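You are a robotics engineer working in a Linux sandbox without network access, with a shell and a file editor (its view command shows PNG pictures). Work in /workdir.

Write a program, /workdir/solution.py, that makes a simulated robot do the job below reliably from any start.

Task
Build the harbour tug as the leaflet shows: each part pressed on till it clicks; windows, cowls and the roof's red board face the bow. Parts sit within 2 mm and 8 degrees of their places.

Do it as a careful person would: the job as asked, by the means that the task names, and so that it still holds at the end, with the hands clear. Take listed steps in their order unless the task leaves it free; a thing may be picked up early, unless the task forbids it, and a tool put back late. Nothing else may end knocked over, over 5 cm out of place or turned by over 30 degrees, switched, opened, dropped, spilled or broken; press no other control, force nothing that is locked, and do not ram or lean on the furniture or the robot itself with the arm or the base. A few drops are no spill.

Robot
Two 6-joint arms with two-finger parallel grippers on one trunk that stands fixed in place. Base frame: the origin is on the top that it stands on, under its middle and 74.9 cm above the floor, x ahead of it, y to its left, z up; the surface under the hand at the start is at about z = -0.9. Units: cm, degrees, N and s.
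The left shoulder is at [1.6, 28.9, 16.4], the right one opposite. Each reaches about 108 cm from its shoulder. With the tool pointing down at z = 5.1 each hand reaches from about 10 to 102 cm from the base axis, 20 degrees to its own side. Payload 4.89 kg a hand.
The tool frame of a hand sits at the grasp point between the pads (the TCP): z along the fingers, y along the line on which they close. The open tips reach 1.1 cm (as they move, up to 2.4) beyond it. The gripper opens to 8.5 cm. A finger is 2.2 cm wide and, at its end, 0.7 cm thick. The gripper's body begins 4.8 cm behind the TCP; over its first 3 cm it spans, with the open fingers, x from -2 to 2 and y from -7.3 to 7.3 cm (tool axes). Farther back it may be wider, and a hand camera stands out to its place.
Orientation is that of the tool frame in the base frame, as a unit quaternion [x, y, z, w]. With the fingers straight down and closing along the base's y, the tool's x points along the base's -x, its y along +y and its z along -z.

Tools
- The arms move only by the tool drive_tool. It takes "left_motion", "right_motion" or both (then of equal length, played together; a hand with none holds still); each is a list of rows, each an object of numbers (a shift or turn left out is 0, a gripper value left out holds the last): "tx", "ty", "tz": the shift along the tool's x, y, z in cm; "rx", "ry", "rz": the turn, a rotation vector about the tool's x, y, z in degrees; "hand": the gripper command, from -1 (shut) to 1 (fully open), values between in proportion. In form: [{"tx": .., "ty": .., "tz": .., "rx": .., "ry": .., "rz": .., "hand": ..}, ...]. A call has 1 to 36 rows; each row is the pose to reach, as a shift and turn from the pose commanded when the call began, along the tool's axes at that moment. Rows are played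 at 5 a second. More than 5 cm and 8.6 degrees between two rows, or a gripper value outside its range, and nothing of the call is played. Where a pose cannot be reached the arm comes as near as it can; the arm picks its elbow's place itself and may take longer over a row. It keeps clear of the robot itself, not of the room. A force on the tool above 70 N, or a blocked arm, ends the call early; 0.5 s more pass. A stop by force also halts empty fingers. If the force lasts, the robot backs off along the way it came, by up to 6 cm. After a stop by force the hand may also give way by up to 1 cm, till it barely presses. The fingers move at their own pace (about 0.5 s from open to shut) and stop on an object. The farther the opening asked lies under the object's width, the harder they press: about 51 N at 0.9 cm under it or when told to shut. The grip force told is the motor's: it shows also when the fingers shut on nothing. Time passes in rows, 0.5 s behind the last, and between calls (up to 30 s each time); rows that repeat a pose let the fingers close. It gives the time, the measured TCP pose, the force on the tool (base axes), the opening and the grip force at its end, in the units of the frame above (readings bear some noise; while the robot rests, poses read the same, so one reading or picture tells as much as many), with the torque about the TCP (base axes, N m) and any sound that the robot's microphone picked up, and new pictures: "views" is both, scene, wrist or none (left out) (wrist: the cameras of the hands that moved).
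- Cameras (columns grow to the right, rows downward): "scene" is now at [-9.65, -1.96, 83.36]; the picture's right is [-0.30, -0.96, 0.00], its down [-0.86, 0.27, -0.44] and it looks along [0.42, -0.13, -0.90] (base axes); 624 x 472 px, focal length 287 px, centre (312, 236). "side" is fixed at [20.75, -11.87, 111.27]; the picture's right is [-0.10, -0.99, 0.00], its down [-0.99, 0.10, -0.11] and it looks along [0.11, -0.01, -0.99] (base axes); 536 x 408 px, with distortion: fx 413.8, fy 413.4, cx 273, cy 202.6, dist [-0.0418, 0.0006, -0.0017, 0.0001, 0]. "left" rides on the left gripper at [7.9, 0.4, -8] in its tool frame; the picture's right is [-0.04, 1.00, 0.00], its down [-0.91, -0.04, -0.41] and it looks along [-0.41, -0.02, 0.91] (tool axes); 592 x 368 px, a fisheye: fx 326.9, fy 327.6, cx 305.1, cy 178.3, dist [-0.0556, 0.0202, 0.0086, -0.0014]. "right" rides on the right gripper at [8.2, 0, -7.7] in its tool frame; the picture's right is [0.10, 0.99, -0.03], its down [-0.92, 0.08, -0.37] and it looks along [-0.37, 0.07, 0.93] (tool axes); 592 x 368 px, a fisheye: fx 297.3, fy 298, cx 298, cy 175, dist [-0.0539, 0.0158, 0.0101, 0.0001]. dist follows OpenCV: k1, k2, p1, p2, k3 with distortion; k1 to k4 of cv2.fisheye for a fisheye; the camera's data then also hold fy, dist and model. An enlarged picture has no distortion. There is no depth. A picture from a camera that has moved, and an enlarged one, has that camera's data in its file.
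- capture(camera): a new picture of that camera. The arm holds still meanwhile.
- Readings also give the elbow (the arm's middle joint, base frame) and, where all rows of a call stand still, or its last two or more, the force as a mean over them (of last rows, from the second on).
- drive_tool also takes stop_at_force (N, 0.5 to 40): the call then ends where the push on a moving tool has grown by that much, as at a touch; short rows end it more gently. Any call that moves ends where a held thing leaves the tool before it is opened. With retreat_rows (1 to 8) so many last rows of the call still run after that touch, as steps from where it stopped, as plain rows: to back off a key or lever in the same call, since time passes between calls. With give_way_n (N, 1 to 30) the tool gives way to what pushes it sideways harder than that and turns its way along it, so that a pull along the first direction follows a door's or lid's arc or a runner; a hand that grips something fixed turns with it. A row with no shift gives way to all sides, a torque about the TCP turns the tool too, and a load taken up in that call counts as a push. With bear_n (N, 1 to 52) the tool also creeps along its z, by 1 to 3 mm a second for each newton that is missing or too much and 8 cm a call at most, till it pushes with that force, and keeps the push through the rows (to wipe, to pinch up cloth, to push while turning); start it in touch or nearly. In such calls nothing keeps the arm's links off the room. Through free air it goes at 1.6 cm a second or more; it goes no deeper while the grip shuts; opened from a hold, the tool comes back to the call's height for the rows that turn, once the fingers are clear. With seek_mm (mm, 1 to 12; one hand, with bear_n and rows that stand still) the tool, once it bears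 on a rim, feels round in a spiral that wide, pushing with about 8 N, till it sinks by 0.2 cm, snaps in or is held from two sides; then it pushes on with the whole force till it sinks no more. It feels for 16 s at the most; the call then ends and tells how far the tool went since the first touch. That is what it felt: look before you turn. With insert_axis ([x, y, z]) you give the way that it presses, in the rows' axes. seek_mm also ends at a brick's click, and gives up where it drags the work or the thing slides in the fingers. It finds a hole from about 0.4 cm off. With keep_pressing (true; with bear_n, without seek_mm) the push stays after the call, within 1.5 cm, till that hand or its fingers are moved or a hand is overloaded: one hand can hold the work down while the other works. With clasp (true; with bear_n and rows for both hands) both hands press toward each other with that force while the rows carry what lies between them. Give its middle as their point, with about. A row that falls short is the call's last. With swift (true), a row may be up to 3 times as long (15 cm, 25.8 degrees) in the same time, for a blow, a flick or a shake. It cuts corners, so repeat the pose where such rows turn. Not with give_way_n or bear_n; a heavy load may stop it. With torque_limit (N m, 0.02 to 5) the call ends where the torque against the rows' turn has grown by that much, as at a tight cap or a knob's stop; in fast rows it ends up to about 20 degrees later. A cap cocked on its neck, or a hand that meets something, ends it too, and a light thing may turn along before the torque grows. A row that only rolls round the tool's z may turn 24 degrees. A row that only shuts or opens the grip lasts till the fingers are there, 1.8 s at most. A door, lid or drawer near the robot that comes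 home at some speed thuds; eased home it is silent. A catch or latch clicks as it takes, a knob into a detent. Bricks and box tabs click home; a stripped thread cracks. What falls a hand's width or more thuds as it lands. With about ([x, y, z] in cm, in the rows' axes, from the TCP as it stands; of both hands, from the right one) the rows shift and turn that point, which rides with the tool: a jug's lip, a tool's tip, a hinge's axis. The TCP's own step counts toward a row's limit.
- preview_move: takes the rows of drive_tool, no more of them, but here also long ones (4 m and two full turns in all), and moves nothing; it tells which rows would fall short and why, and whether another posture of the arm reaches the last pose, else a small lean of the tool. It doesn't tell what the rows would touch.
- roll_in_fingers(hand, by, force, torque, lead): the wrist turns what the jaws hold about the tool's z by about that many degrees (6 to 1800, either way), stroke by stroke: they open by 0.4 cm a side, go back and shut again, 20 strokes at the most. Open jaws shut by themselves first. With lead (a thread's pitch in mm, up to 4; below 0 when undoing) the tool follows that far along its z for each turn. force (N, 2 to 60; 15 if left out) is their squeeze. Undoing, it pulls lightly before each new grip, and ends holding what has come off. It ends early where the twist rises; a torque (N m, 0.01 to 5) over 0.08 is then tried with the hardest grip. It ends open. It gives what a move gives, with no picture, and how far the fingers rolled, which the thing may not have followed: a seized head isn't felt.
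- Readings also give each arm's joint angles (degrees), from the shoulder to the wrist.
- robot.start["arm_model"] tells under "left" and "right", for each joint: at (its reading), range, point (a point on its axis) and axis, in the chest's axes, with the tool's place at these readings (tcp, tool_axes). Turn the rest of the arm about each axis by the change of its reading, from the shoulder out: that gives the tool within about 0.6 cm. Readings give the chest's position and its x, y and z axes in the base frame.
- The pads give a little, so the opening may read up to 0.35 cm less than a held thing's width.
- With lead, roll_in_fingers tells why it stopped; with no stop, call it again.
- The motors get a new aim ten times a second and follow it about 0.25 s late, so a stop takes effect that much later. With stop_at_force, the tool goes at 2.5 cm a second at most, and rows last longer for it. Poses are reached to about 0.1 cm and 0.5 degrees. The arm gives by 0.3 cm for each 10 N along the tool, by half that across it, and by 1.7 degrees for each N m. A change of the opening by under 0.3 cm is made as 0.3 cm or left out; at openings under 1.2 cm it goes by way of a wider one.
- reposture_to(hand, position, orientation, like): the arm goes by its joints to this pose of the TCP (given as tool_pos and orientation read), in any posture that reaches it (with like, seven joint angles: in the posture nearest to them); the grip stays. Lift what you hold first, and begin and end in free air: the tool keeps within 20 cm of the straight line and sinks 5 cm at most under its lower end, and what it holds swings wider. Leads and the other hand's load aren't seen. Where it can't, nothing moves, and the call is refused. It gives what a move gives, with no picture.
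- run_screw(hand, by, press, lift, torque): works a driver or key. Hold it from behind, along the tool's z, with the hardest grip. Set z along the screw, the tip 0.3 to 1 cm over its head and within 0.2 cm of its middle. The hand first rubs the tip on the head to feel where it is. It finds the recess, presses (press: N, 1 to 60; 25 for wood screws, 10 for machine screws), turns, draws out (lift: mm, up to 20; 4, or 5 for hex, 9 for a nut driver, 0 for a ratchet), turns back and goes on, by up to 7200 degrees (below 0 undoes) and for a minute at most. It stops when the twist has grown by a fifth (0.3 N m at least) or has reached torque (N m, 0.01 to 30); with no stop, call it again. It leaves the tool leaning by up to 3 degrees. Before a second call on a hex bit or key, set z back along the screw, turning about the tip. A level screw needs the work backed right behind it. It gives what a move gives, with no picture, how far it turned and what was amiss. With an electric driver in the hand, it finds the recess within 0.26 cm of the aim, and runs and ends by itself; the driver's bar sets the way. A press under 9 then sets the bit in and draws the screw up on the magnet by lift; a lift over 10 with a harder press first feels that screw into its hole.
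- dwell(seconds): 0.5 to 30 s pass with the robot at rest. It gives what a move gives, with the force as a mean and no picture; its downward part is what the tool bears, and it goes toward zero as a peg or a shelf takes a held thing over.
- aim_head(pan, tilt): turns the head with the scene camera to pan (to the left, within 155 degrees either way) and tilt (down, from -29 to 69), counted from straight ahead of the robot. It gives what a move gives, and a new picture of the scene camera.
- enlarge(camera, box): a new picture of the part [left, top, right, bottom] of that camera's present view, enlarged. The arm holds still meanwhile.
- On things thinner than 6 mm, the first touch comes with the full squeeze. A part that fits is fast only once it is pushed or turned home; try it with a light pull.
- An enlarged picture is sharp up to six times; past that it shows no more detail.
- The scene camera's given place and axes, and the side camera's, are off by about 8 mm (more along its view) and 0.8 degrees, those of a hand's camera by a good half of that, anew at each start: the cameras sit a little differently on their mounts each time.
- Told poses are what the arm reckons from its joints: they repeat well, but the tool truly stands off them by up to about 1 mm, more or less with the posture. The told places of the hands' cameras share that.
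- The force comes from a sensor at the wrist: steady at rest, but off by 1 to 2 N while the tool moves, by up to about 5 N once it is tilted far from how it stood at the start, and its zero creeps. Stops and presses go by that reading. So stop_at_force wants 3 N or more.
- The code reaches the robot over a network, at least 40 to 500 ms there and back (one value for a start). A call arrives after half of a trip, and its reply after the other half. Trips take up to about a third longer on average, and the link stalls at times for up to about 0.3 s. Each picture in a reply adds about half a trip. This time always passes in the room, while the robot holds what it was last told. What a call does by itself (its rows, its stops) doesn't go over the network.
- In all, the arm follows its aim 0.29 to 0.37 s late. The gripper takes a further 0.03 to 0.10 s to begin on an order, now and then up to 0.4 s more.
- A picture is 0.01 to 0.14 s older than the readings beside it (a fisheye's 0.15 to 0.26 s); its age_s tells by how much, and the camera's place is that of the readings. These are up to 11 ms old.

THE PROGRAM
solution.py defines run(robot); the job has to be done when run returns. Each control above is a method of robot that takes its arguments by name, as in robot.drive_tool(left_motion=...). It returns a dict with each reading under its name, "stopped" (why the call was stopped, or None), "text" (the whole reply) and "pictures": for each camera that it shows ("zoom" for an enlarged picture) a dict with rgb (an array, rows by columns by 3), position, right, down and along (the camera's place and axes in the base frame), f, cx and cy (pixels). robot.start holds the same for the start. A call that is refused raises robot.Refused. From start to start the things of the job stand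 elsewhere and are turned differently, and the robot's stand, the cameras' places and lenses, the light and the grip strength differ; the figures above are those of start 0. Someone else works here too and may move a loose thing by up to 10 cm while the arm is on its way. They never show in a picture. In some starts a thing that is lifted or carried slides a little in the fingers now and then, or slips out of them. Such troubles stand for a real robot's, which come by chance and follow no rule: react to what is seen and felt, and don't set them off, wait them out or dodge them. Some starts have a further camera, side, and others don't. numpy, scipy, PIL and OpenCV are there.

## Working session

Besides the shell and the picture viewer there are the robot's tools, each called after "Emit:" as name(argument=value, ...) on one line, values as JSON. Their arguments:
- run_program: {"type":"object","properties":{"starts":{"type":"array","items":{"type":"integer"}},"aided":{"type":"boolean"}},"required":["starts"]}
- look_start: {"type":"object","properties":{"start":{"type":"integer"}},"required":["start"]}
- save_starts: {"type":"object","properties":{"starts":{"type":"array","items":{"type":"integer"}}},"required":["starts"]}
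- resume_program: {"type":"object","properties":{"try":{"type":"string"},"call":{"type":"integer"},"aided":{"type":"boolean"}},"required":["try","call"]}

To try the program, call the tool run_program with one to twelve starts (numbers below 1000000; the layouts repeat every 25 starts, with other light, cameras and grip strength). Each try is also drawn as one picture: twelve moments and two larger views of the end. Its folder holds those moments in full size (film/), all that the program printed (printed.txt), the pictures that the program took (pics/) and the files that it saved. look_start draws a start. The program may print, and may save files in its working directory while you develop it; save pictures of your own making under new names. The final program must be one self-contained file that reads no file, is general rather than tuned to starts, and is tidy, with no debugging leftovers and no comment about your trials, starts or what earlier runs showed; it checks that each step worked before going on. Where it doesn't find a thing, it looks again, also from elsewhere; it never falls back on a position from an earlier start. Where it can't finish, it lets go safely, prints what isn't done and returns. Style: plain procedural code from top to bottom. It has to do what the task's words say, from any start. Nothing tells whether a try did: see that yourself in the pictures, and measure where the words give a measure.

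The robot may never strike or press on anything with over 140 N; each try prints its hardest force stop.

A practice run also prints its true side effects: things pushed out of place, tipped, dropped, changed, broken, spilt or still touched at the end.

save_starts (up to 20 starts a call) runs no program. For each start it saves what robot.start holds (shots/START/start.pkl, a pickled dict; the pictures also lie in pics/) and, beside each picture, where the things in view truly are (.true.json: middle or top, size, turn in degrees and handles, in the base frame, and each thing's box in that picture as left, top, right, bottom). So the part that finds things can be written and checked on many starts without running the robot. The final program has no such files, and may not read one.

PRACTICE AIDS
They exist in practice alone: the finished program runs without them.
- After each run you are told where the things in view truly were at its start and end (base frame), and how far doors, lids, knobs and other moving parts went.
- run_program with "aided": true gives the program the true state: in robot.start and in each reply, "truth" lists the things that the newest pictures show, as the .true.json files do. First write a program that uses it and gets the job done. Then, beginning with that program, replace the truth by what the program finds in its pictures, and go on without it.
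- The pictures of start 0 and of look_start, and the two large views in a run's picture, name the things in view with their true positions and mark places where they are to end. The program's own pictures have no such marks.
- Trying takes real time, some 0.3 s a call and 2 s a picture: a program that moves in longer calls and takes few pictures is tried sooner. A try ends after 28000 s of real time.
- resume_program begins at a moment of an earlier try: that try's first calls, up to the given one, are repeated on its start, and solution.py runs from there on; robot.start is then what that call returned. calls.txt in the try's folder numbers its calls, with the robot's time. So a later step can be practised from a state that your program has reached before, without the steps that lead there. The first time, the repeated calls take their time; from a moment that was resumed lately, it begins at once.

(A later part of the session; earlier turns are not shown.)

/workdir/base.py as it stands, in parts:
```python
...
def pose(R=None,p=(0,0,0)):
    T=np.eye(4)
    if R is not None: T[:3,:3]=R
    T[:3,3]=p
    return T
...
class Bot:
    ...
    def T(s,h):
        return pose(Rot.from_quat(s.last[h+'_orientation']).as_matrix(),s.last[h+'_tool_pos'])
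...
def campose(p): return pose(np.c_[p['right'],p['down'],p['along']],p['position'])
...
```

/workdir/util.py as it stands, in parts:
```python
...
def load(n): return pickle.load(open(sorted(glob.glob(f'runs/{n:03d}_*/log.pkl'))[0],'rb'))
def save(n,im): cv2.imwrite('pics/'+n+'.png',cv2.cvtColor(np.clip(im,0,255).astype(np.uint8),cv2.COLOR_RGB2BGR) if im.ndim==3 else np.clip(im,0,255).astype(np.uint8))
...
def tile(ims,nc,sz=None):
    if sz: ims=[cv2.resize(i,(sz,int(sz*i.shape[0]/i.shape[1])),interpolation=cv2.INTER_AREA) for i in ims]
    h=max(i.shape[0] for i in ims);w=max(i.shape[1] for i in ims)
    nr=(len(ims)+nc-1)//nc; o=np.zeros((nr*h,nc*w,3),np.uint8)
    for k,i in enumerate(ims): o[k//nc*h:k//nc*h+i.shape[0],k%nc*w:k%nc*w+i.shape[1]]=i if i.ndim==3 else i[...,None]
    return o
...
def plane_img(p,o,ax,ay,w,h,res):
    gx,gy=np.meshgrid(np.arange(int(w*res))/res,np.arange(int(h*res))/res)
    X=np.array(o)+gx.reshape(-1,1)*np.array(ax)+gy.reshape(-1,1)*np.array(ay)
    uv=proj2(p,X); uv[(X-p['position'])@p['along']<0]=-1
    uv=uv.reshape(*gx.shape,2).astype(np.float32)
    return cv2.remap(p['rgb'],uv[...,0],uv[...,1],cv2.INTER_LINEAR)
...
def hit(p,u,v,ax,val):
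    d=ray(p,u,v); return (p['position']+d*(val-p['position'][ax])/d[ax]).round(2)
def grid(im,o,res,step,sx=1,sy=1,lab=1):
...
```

View /workdir/pics/a.png

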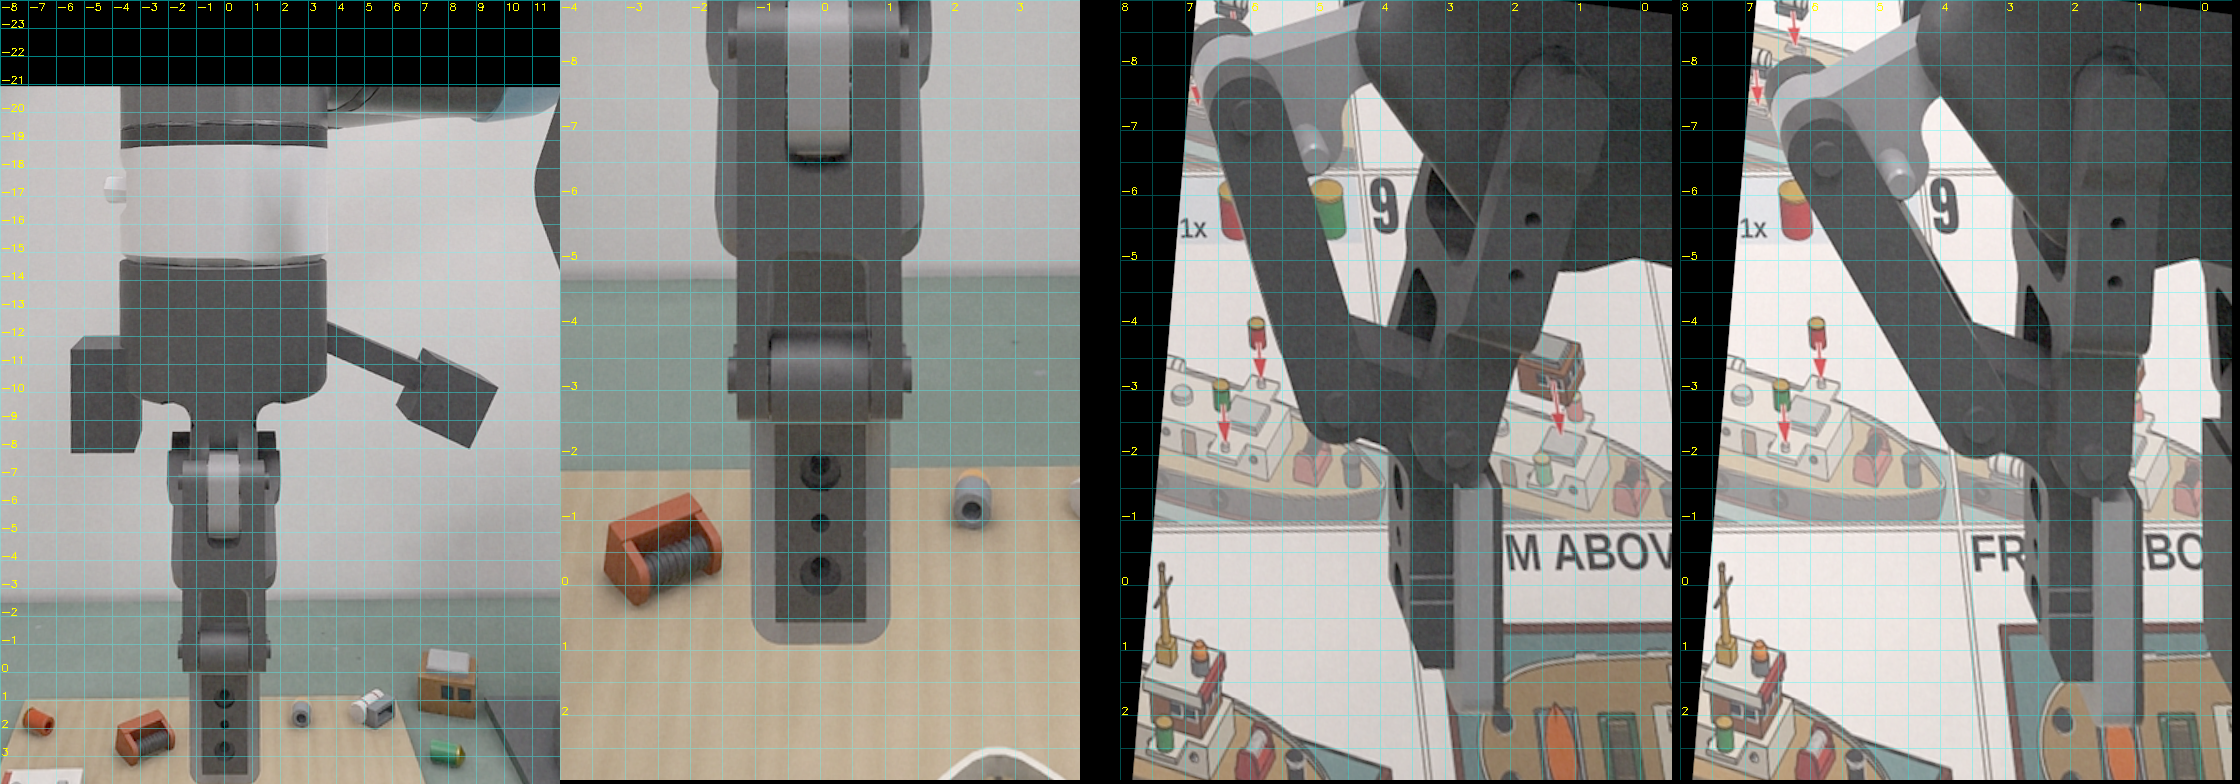

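```bash
cd /workdir && cat > ba.py <<'E'
from util import *
from scipy.optimize import least_squares
import scipy.sparse as sp, scipy.sparse.linalg as spl, time
L=load(7)[4:161]
sift=cv2.SIFT_create(1500,contrastThreshold=0.02,enable_precise_upscale=True)
F=[]
for p in L:
    k,d=sift.detectAndCompute(cv2.cvtColor(p['rgb'],cv2.COLOR_RGB2GRAY),None)
    uv=np.array([a.pt for a in k]).reshape(-1,2)
    r=np.c_[(uv[:,0]-p['cx'])/p['f'],(uv[:,1]-p['cy'])/p['f'],np.ones(len(uv))]@campose(p)[:3,:3].T
    F.append((uv,d,r/np.linalg.norm(r,axis=1)[:,None]))
bf=cv2.BFMatcher(); P=[]
for i in range(len(L)):
    for j in range(i):
        if len(F[i][0])<5 or len(F[j][0])<5: continue
        ci=hit(L[i],296,296,2,2);cj=hit(L[j],296,296,2,2)
        if np.linalg.norm(ci-cj)>30*300/L[i]['f']+30*300/L[j]['f']: continue
        m=[a for a,b in bf.knnMatch(F[i][1],F[j][1],k=2) if a.distance<.75*b.distance]
        if not m: continue
        a=np.array([x.queryIdx for x in m]);b=np.array([x.trainIdx for x in m])
        r1,r2=F[i][2][a],F[j][2][b]; t=L[j]['position']-L[i]['position']; n=np.cross(r1,r2); s=np.linalg.norm(n,axis=1)
        e=n@t/s; d1=np.einsum('ij,ij->i',np.cross(t,r2),n)/s**2; X=L[i]['position']+r1*d1[:,None]
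        ok=(abs(e)<1)&(X[:,2]>-3)&(X[:,2]<9)&(s>.1)
        for aa,bb in list(zip(a[ok],b[ok]))[:150]: P.append((i,j,*F[i][0][aa],*F[j][0][bb]))
P=np.array(P); print(len(P)); np.save('/tmp/P.npy',P)
E
time python3 ba.py
cat > ba2.py <<'E'
from util import *
from scipy.optimize import least_squares
import scipy.sparse as sp
L=load(7)[4:161]; P=np.load('/tmp/P.npy'); I=P[:,0].astype(int);J=P[:,1].astype(int); N=len(L)
C=np.array([campose(p) for p in L]); side=np.array([p['cam']=='right' for p in L]).astype(int)
K=np.array([[p['f'],p['cx'],p['cy']] for p in L])
def cams(x):
    m=x[:16].reshape(2,8); d=x[16:].reshape(N,6)
    D=np.array([pose(Rot.from_rotvec(a[3:6]).as_matrix(),a[:3]) for a in m])
    Cn=C@D[side]; Cn[:,:3,3]+=d[:,:3]; Cn[:,:3,:3]=Rot.from_rotvec(d[:,3:]).as_matrix()@Cn[:,:3,:3]
    return Cn,m,d
def res(x,sp_=.05,sr=.001):
    Cn,m,d=cams(x)
    def rays(I,uv):
        f=K[I,0]*(1+m[side[I],6])
        r=np.einsum('nij,nj->ni',Cn[I,:3,:3],np.c_[(uv[:,0]+.5-K[I,1])/f,(uv[:,1]+.5-K[I,2])/f,np.ones(len(I))]); return r/np.linalg.norm(r,axis=1)[:,None]
    n=np.cross(rays(I,P[:,2:4]),rays(J,P[:,4:6])); e=np.einsum('ij,ij->i',n,Cn[J,:3,3]-Cn[I,:3,3])/np.linalg.norm(n,axis=1)
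    return np.r_[e/.03,d[:,:3].ravel()/sp_,d[:,3:].ravel()/sr,m[:,7],m[:,6]/.01]
def solve(sp_,sr):
    x=np.zeros(16+6*N)
    for it,c in enumerate((30,10,5,3,2,1,1,1)):
        r=res(x,sp_,sr); Jm=np.zeros((len(r),len(x)),np.float32)
        for k in range(len(x) if sp_>1e-4 else 16):
            y=x.copy(); y[k]+=1e-5; Jm[:,k]=(res(y,sp_,sr)-r)/1e-5
        w=np.ones(len(r)); w[:len(P)]=1/(1+(r[:len(P)]/c)**2)**2
        A=sp.csr_matrix(Jm).astype(float); H=(A.T@sp.diags(w)@A).toarray()
        x-=np.linalg.solve(H+1e-6*np.eye(len(x)),A.T@(w*r))
    r=res(x,sp_,sr); Cn,m,d=cams(x); print('med',np.median(abs(r[:len(P)]))*.03); print(m[:,:3].round(3),np.degrees(m[:,3:6]).round(3),m[:,6].round(4)); print(d.std(0))
    return Cn,d
solve(1e-5,1e-6)
Cn,d=solve(.05,.001); np.save('/tmp/Cn.npy',Cn)
print(np.bincount(np.r_[I,J],minlength=N))
for i in list(range(9))+[k for k in range(N) if L[k]['cam']=='right'][:9]: print(L[i]['tag'],d[i,:3].round(3),np.degrees(d[i,3:]).round(3))
E
time python3 ba2.py
```

```text
33114
med 0.03484691147463458
[[-0.133 -0.114 -0.662]
 [-0.5   -0.19   1.297]] [[-0.162  0.085  0.277]
 [ 0.312 -0.035  0.243]] [0.0018 0.0004]
[0. 0. 0. 0. 0. 0.]
med 0.02138681738814687
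[[-0.124 -0.071 -0.599]
 [-0.439 -0.142  1.364]] [[-0.111  0.09   0.249]
 [ 0.326  0.035  0.268]] [ 0.0007 -0.001 ]
[0.031338   0.0280673  0.01836308 0.00032976 0.00034485 0.00026239]
[1872 1855 1235 1327 1323 1078 1044 1222 1128 1036 1014  828  827  954
  688  703  873  744 1176 1228  912 1049 1246  946  700  853  858 1222
 1177  976 1011  949  807  975  870 1043  415  421  978  966  376  345
  443  909  124  132  148  147  114  109  100  103   11   10   14   15
   18    6   59   46   54   59   44   30   72  101   30   27   67   60
   62   50   51   28   43   41   41   58   53   56   41   29   41   55
  156   52   48   67   82   92  134  176  184  214  209  172  198  132
  129  136  197  332  136  216  241  505  505  156  173  123  158  161
  162  172 2148 2628 1576 2099 1958 1295 1380 1489   45   85   41   51
   35   40   84   46   57  118   87   66   49   35   49   14   22   11
   10   12   18   11   16   78   29   25   22   32   31   33    6    3
   10   11    4]
('hull', 0, 90) [-0.01  -0.017  0.007] [-0.025 -0.022  0.008]
('hull', 90, 80) [ 0.034  0.012 -0.022] [-0.043 -0.008 -0.011]
('hull', 0, 50) [ 0.026 -0.007  0.004] [-0.009  0.008  0.018]
('hull', 50, 50) [ 0.01  -0.018 -0.007] [-0.012 -0.005  0.021]
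('hull', 100, 50) [ 0.009 -0.026 -0.01 ] [-0.006 -0.01   0.02 ]
('hull', 150, 55) [ 0.007  0.02  -0.027] [-0.028 -0.015  0.017]
('hull', -150, 55) [-0.008 -0.005 -0.056] [ 0.03  -0.032  0.018]
('hull', -100, 50) [-0.002  0.013 -0.016] [-0.012  0.011 -0.021]
('hull', -50, 50) [-0.008  0.009 -0.012] [ 0.023 -0.021  0.   ]
('hull', 0, 90) [-0.033 -0.054 -0.009] [-0.063  0.028  0.027]
('hull', 90, 80) [ 0.097 -0.003  0.002] [ 0.013 -0.023 -0.003]
('hull', 0, 50) [-0.047 -0.054 -0.004] [-0.022  0.005 -0.03 ]
('hull', 50, 50) [ 0.03  -0.027 -0.004] [-0.009 -0.012 -0.025]
('hull', 100, 50) [0.079 0.041 0.013] [-0.01   0.002 -0.03 ]
('hull', 150, 55) [ 0.028  0.082 -0.015] [ 0.047 -0.016  0.006]
('hull', -100, 50) [-0.095  0.014  0.004] [ 0.057  0.044 -0.043]
('hull', -50, 50) [-0.085 -0.029 -0.006] [-0.002  0.055 -0.028]
('windlass', 0, 90) [ 0.01   0.002 -0.   ] [ 0.001 -0.005  0.   ]
real	0m21.824s
user	0m29.279s
sys	0m2.283s

real	0m58.923s
user	0m57.814s
sys	0m0.314s
```

```bash
cd /workdir && python3 -c "
from util import *
L=load(7)[4:161]; Cn=np.load('/tmp/Cn.npy')
for p,C in zip(L,Cn):
    p['C0']=campose(p); p.update(position=C[:3,3],right=C[:3,0],down=C[:3,1],along=C[:3,2])
pickle.dump(L,open('d7.pkl','wb'))
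ims=[]
for n in 'winch lifeboat hatch stack crown bollard raft cowl windlass roof beacon light wheelhouse mast'.split():
    l=[p for p in L if p['tag'][0]==n]
    sel=[l[0],l[2%len(l)],l[min(4,len(l)-2)],l[-2 if len(l)>6 else -1]]
    c=130 if n in('crown','bollard','raft','beacon','light') else 70 if n in('cowl','windlass','stack') else 20
    ims+=[p['rgb'][::-1,::-1][c:-c,c:-c] for p in sel]
save('a',tile(ims,8,250))
"
```

```text
(no output)
```

View /workdir/pics/a.png

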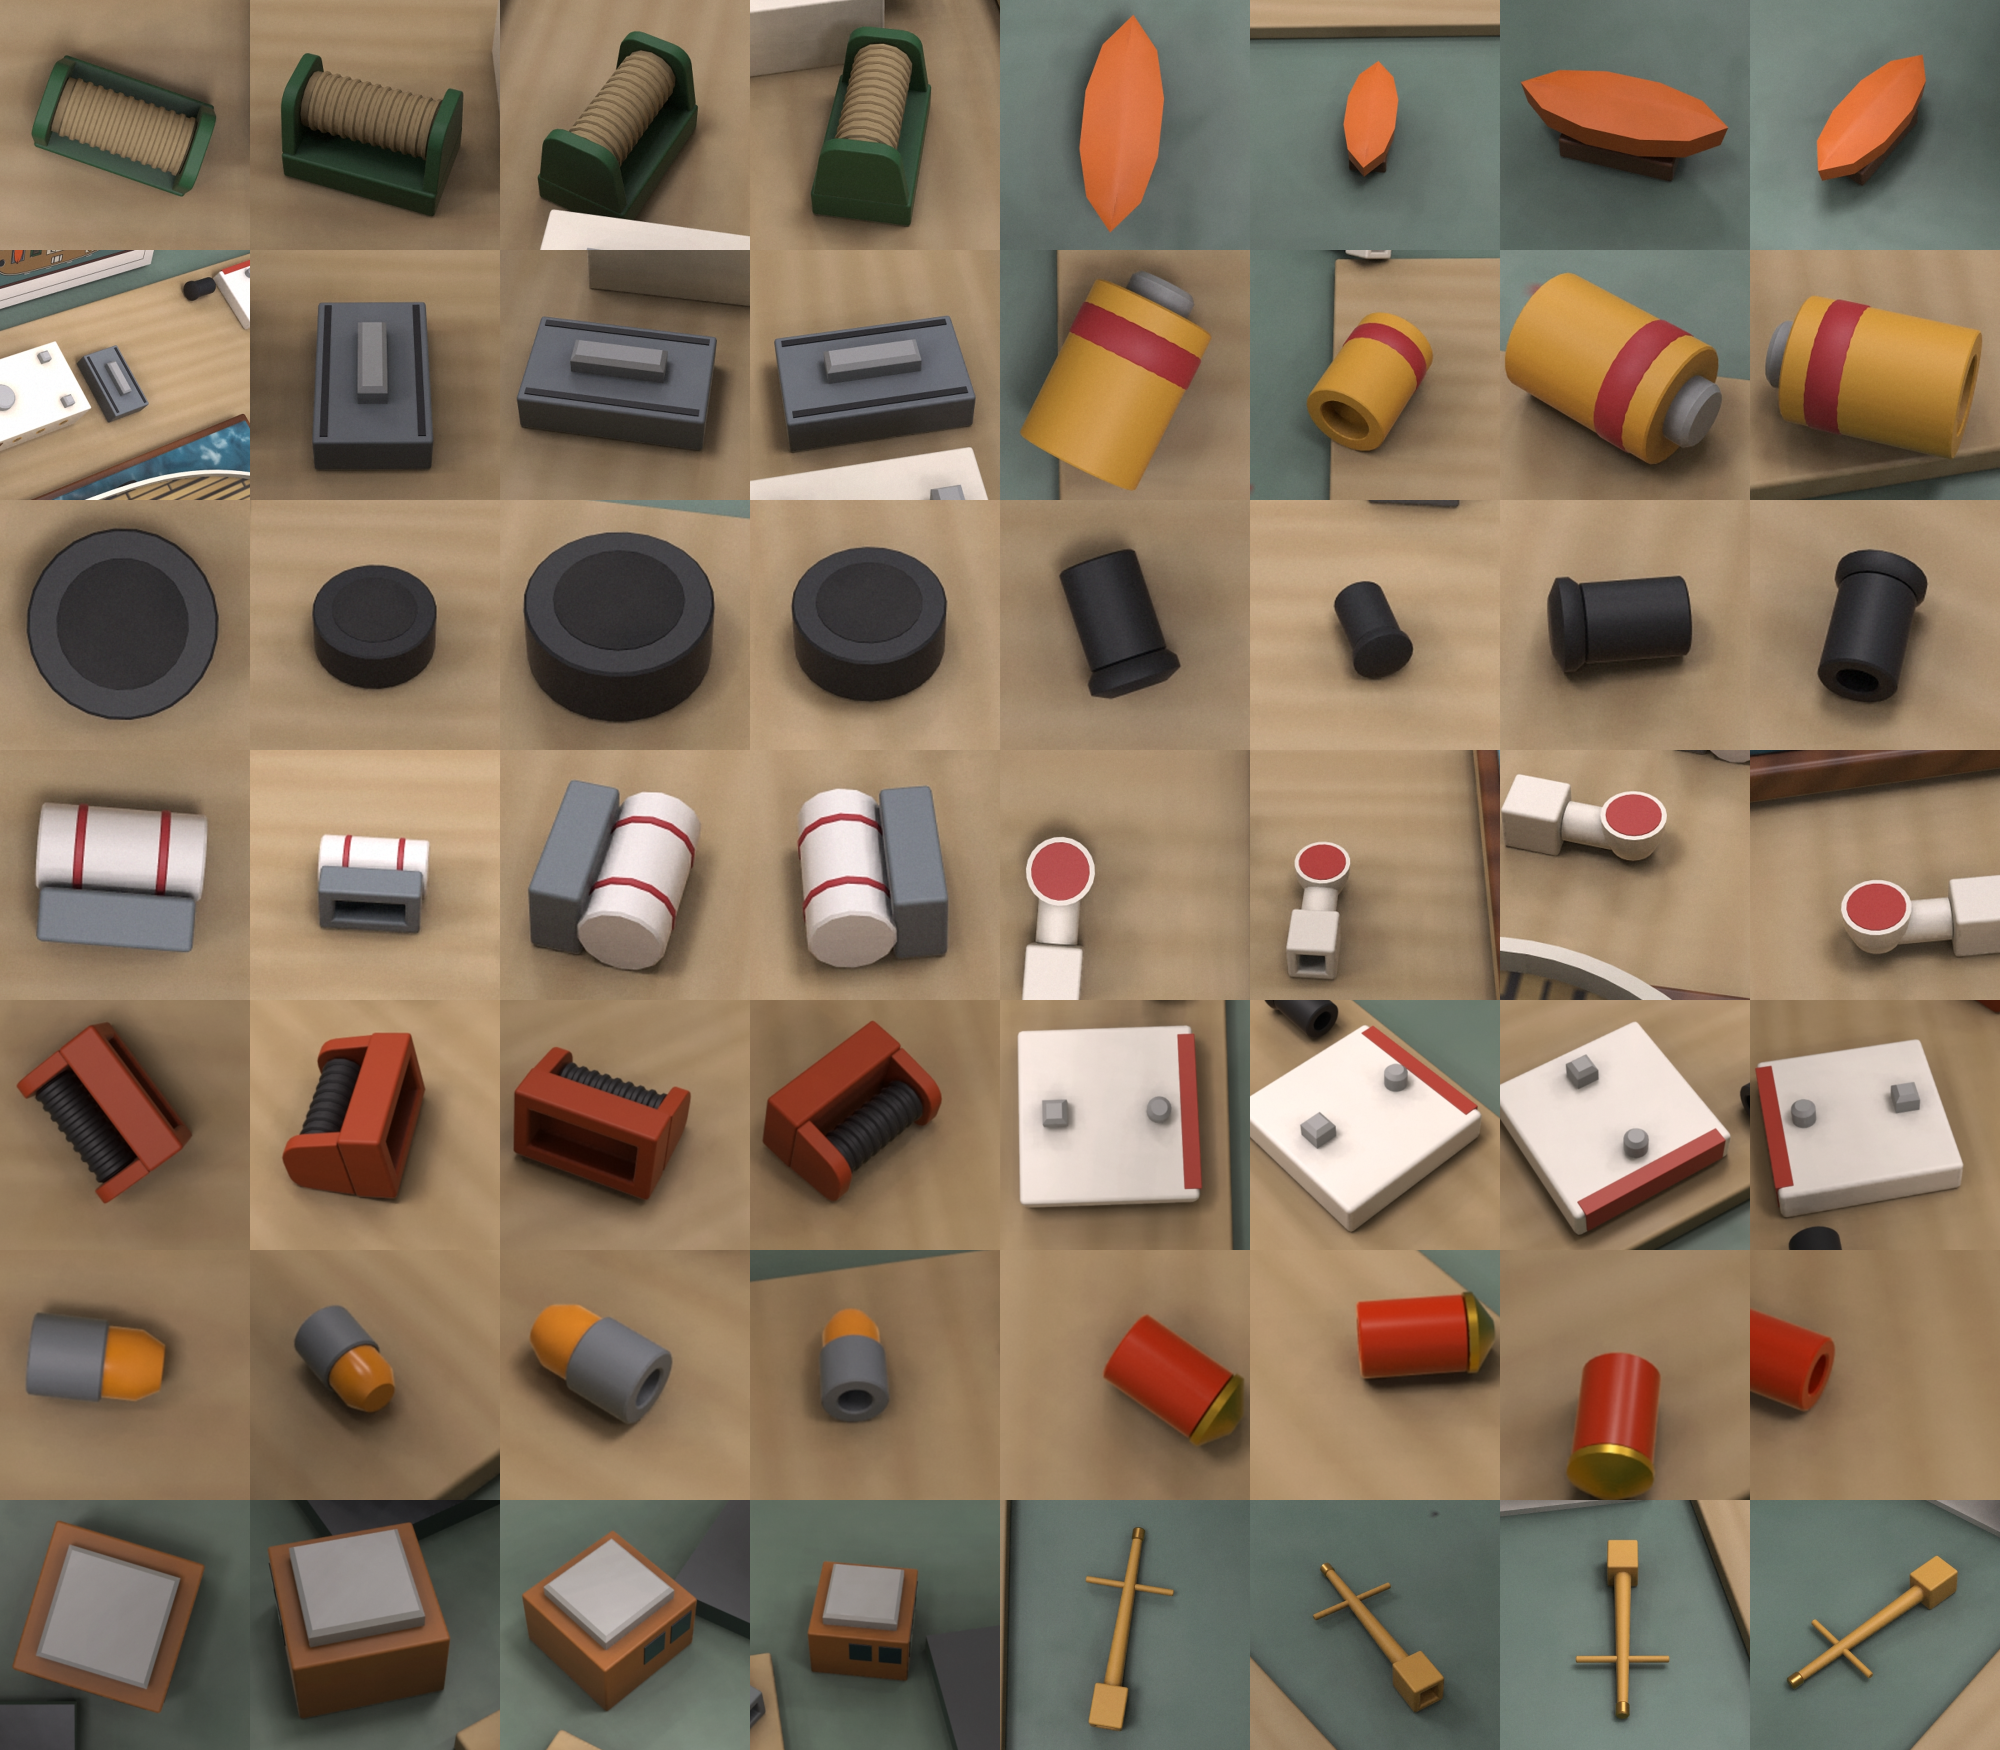

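```bash
cd /workdir && python3 -c "
from util import *
L=pickle.load(open('d7.pkl','rb'))
def get(n): return [p for p in L if p['tag'][0]==n]
def best(ps,x,y,w,h,zs):
    sc=[]
    for z in zs:
        I=[cv2.cvtColor(plane_img(p,[x+w/2,y+h/2,z],[0,-1,0],[-1,0,0],h,w,40),cv2.COLOR_RGB2GRAY).astype(float) for p in ps]
        I=[i-cv2.GaussianBlur(i,(0,0),6) for i in I]; I=np.array([i/i.std() for i in I]); sc.append(I.mean(0).std())
    return zs[np.argmax(sc)].round(2),max(sc).round(2)
print('deck',best(get('mid'),28.5,-15,1.5,5,np.arange(3,7,.02)),'water',best(get('bow'),27,-27,2,2,np.arange(0,4,.02)),'board',best(get('crown'),35,28,2,4,np.arange(-1,1,.02)))
zd=4.6
a=grid(plane_img(get('hull')[0],[40,10,zd+.6],[0,-1,0],[-1,0,0],42,16,40),(10,40),40,1,-1,-1)
b=grid(plane_img(get('deckhouse')[0],[52,-1,2.7],[0,-1,0],[-1,0,0],18,12,40),(-1,52),40,1,-1,-1)
c=grid(plane_img(get('deckhouse')[2],[43.1,-1,5],[0,-1,0],[0,0,-1],18,6,40),(-1,5),40,1,-1,-1)
d=cv2.resize(get('deckhouse')[8]['rgb'][::-1,::-1],(480,480)); e=cv2.resize(get('deckhouse')[4]['rgb'][::-1,::-1],(480,480))
o=np.zeros((1360,1680,3),np.uint8); o[:640]=a; o[640:1120,:720]=b; o[1120:,:720]=c; o[640:1120,720:1200]=d;o[640:1120,1200:]=e
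l=get('wheelhouse'); o[1120:,720:]=tile([p['rgb'][::-1,::-1] for p in (l[1],l[3],l[-1],get('lifeboat')[-1])],4,240)
save('a',o)
"
```

```text
deck (np.float64(4.08), np.float64(0.93)) water (np.float64(1.52), np.float64(0.61)) board (np.float64(-0.02), np.float64(0.41))Traceback (most recent call last):
  File "<string>", line 16, in <module>
    d=cv2.resize(get('deckhouse')[8]['rgb'][::-1,::-1],(480,480)); e=cv2.resize(get('deckhouse')[4]['rgb'][::-1,::-1],(480,480))
                 ~~~~~~~~~~~~~~~~^^^
IndexError: list index out of range
```

View /workdir/pics/a.png

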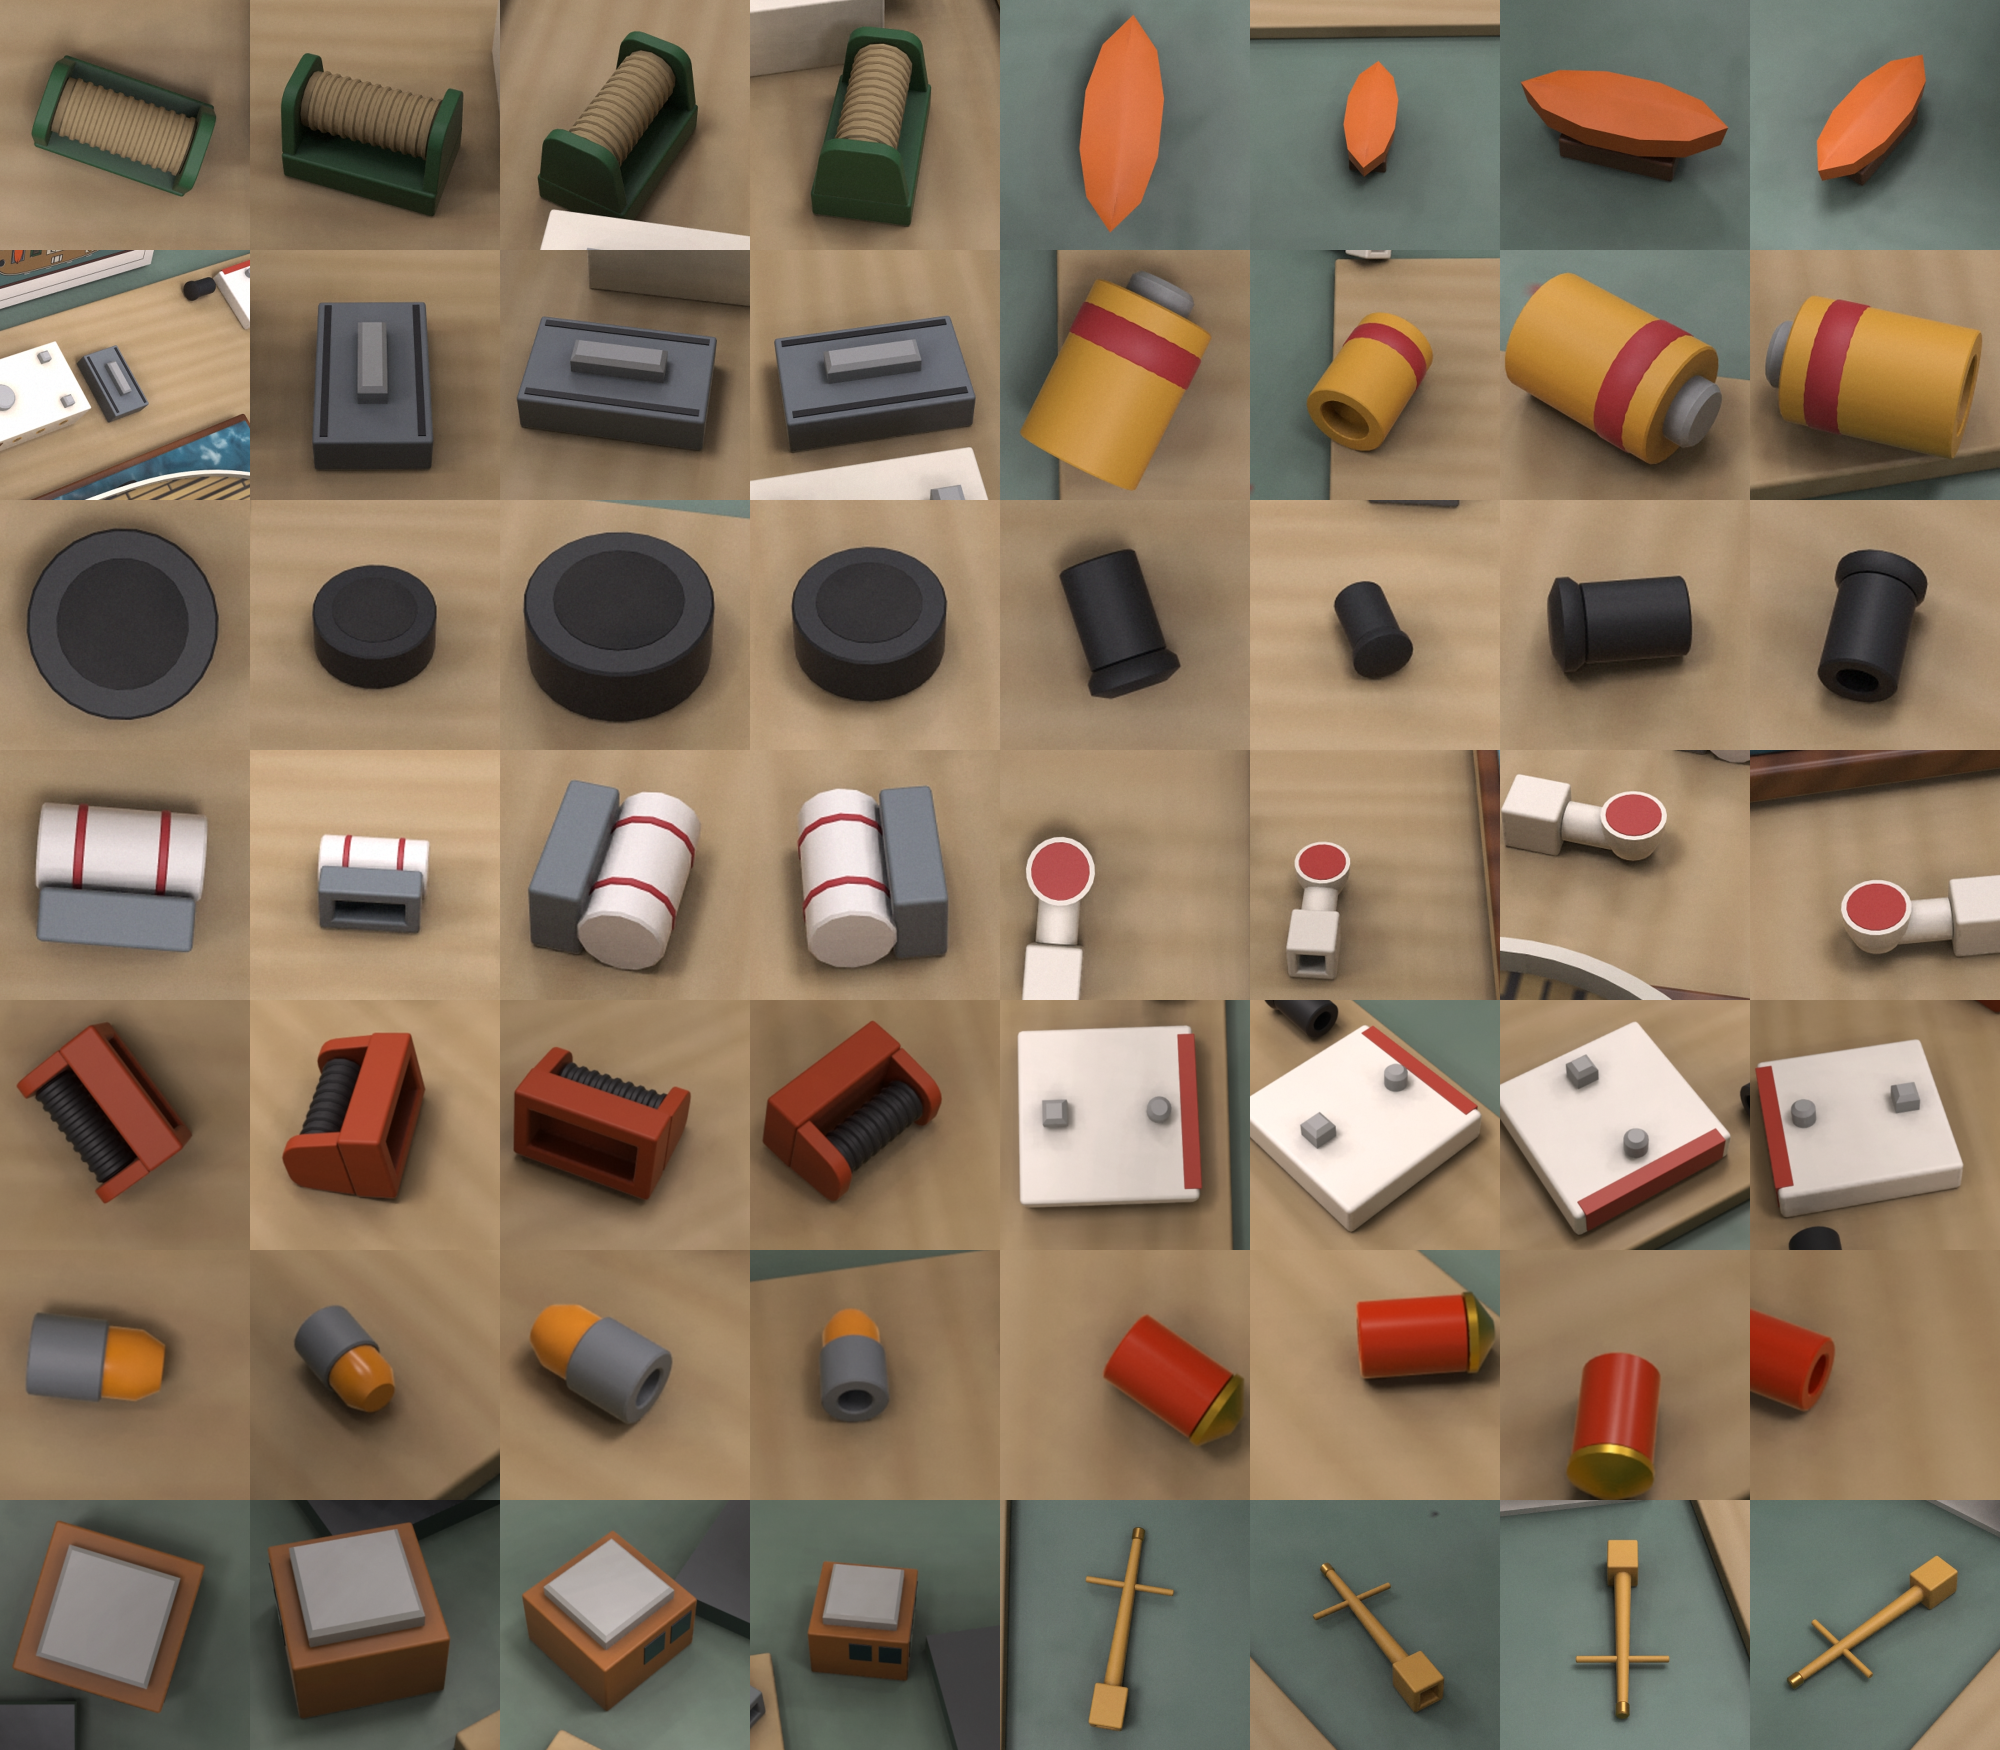

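```bash
cd /workdir && rm -f pics/a.png && python3 -c "
from util import *
L=pickle.load(open('d7.pkl','rb'))
def get(n): return [p for p in L if p['tag'][0]==n]
zd=4.08
a=grid(plane_img(get('hull')[0],[40,10,zd+.6],[0,-1,0],[-1,0,0],42,16,40),(10,40),40,1,-1,-1)
b=grid(plane_img(get('deckhouse')[0],[52,-1,2.7],[0,-1,0],[-1,0,0],18,12,40),(-1,52),40,1,-1,-1)
print([p['tag'] for p in get('deckhouse')])
c=grid(plane_img([p for p in get('deckhouse') if p['tag'][1:]==(0,50)][0],[43.1,-1,5],[0,-1,0],[0,0,-1],18,6,40),(-1,5),40,1,-1,-1)
d=cv2.resize(get('deckhouse')[-1]['rgb'][::-1,::-1],(480,480)); e=cv2.resize(get('deckhouse')[4]['rgb'][::-1,::-1],(480,480))
o=np.zeros((1360,1680,3),np.uint8); o[:640]=a; o[640:1120,:720]=b; o[1120:,:720]=c; o[640:1120,720:1200]=d;o[640:1120,1200:]=e
l=get('wheelhouse'); o[1120:,720:]=tile([p['rgb'][::-1,::-1] for p in (l[1],l[3],l[-1],get('lifeboat')[-1])],4,240)
save('a',o)
"
```

```text
[('deckhouse', 0, 90), ('deckhouse', 90, 80), ('deckhouse', 0, 50), ('deckhouse', 50, 50), ('deckhouse', 100, 50), ('deckhouse', -150, 55), ('deckhouse', -100, 50), ('deckhouse', -50, 50)]
```

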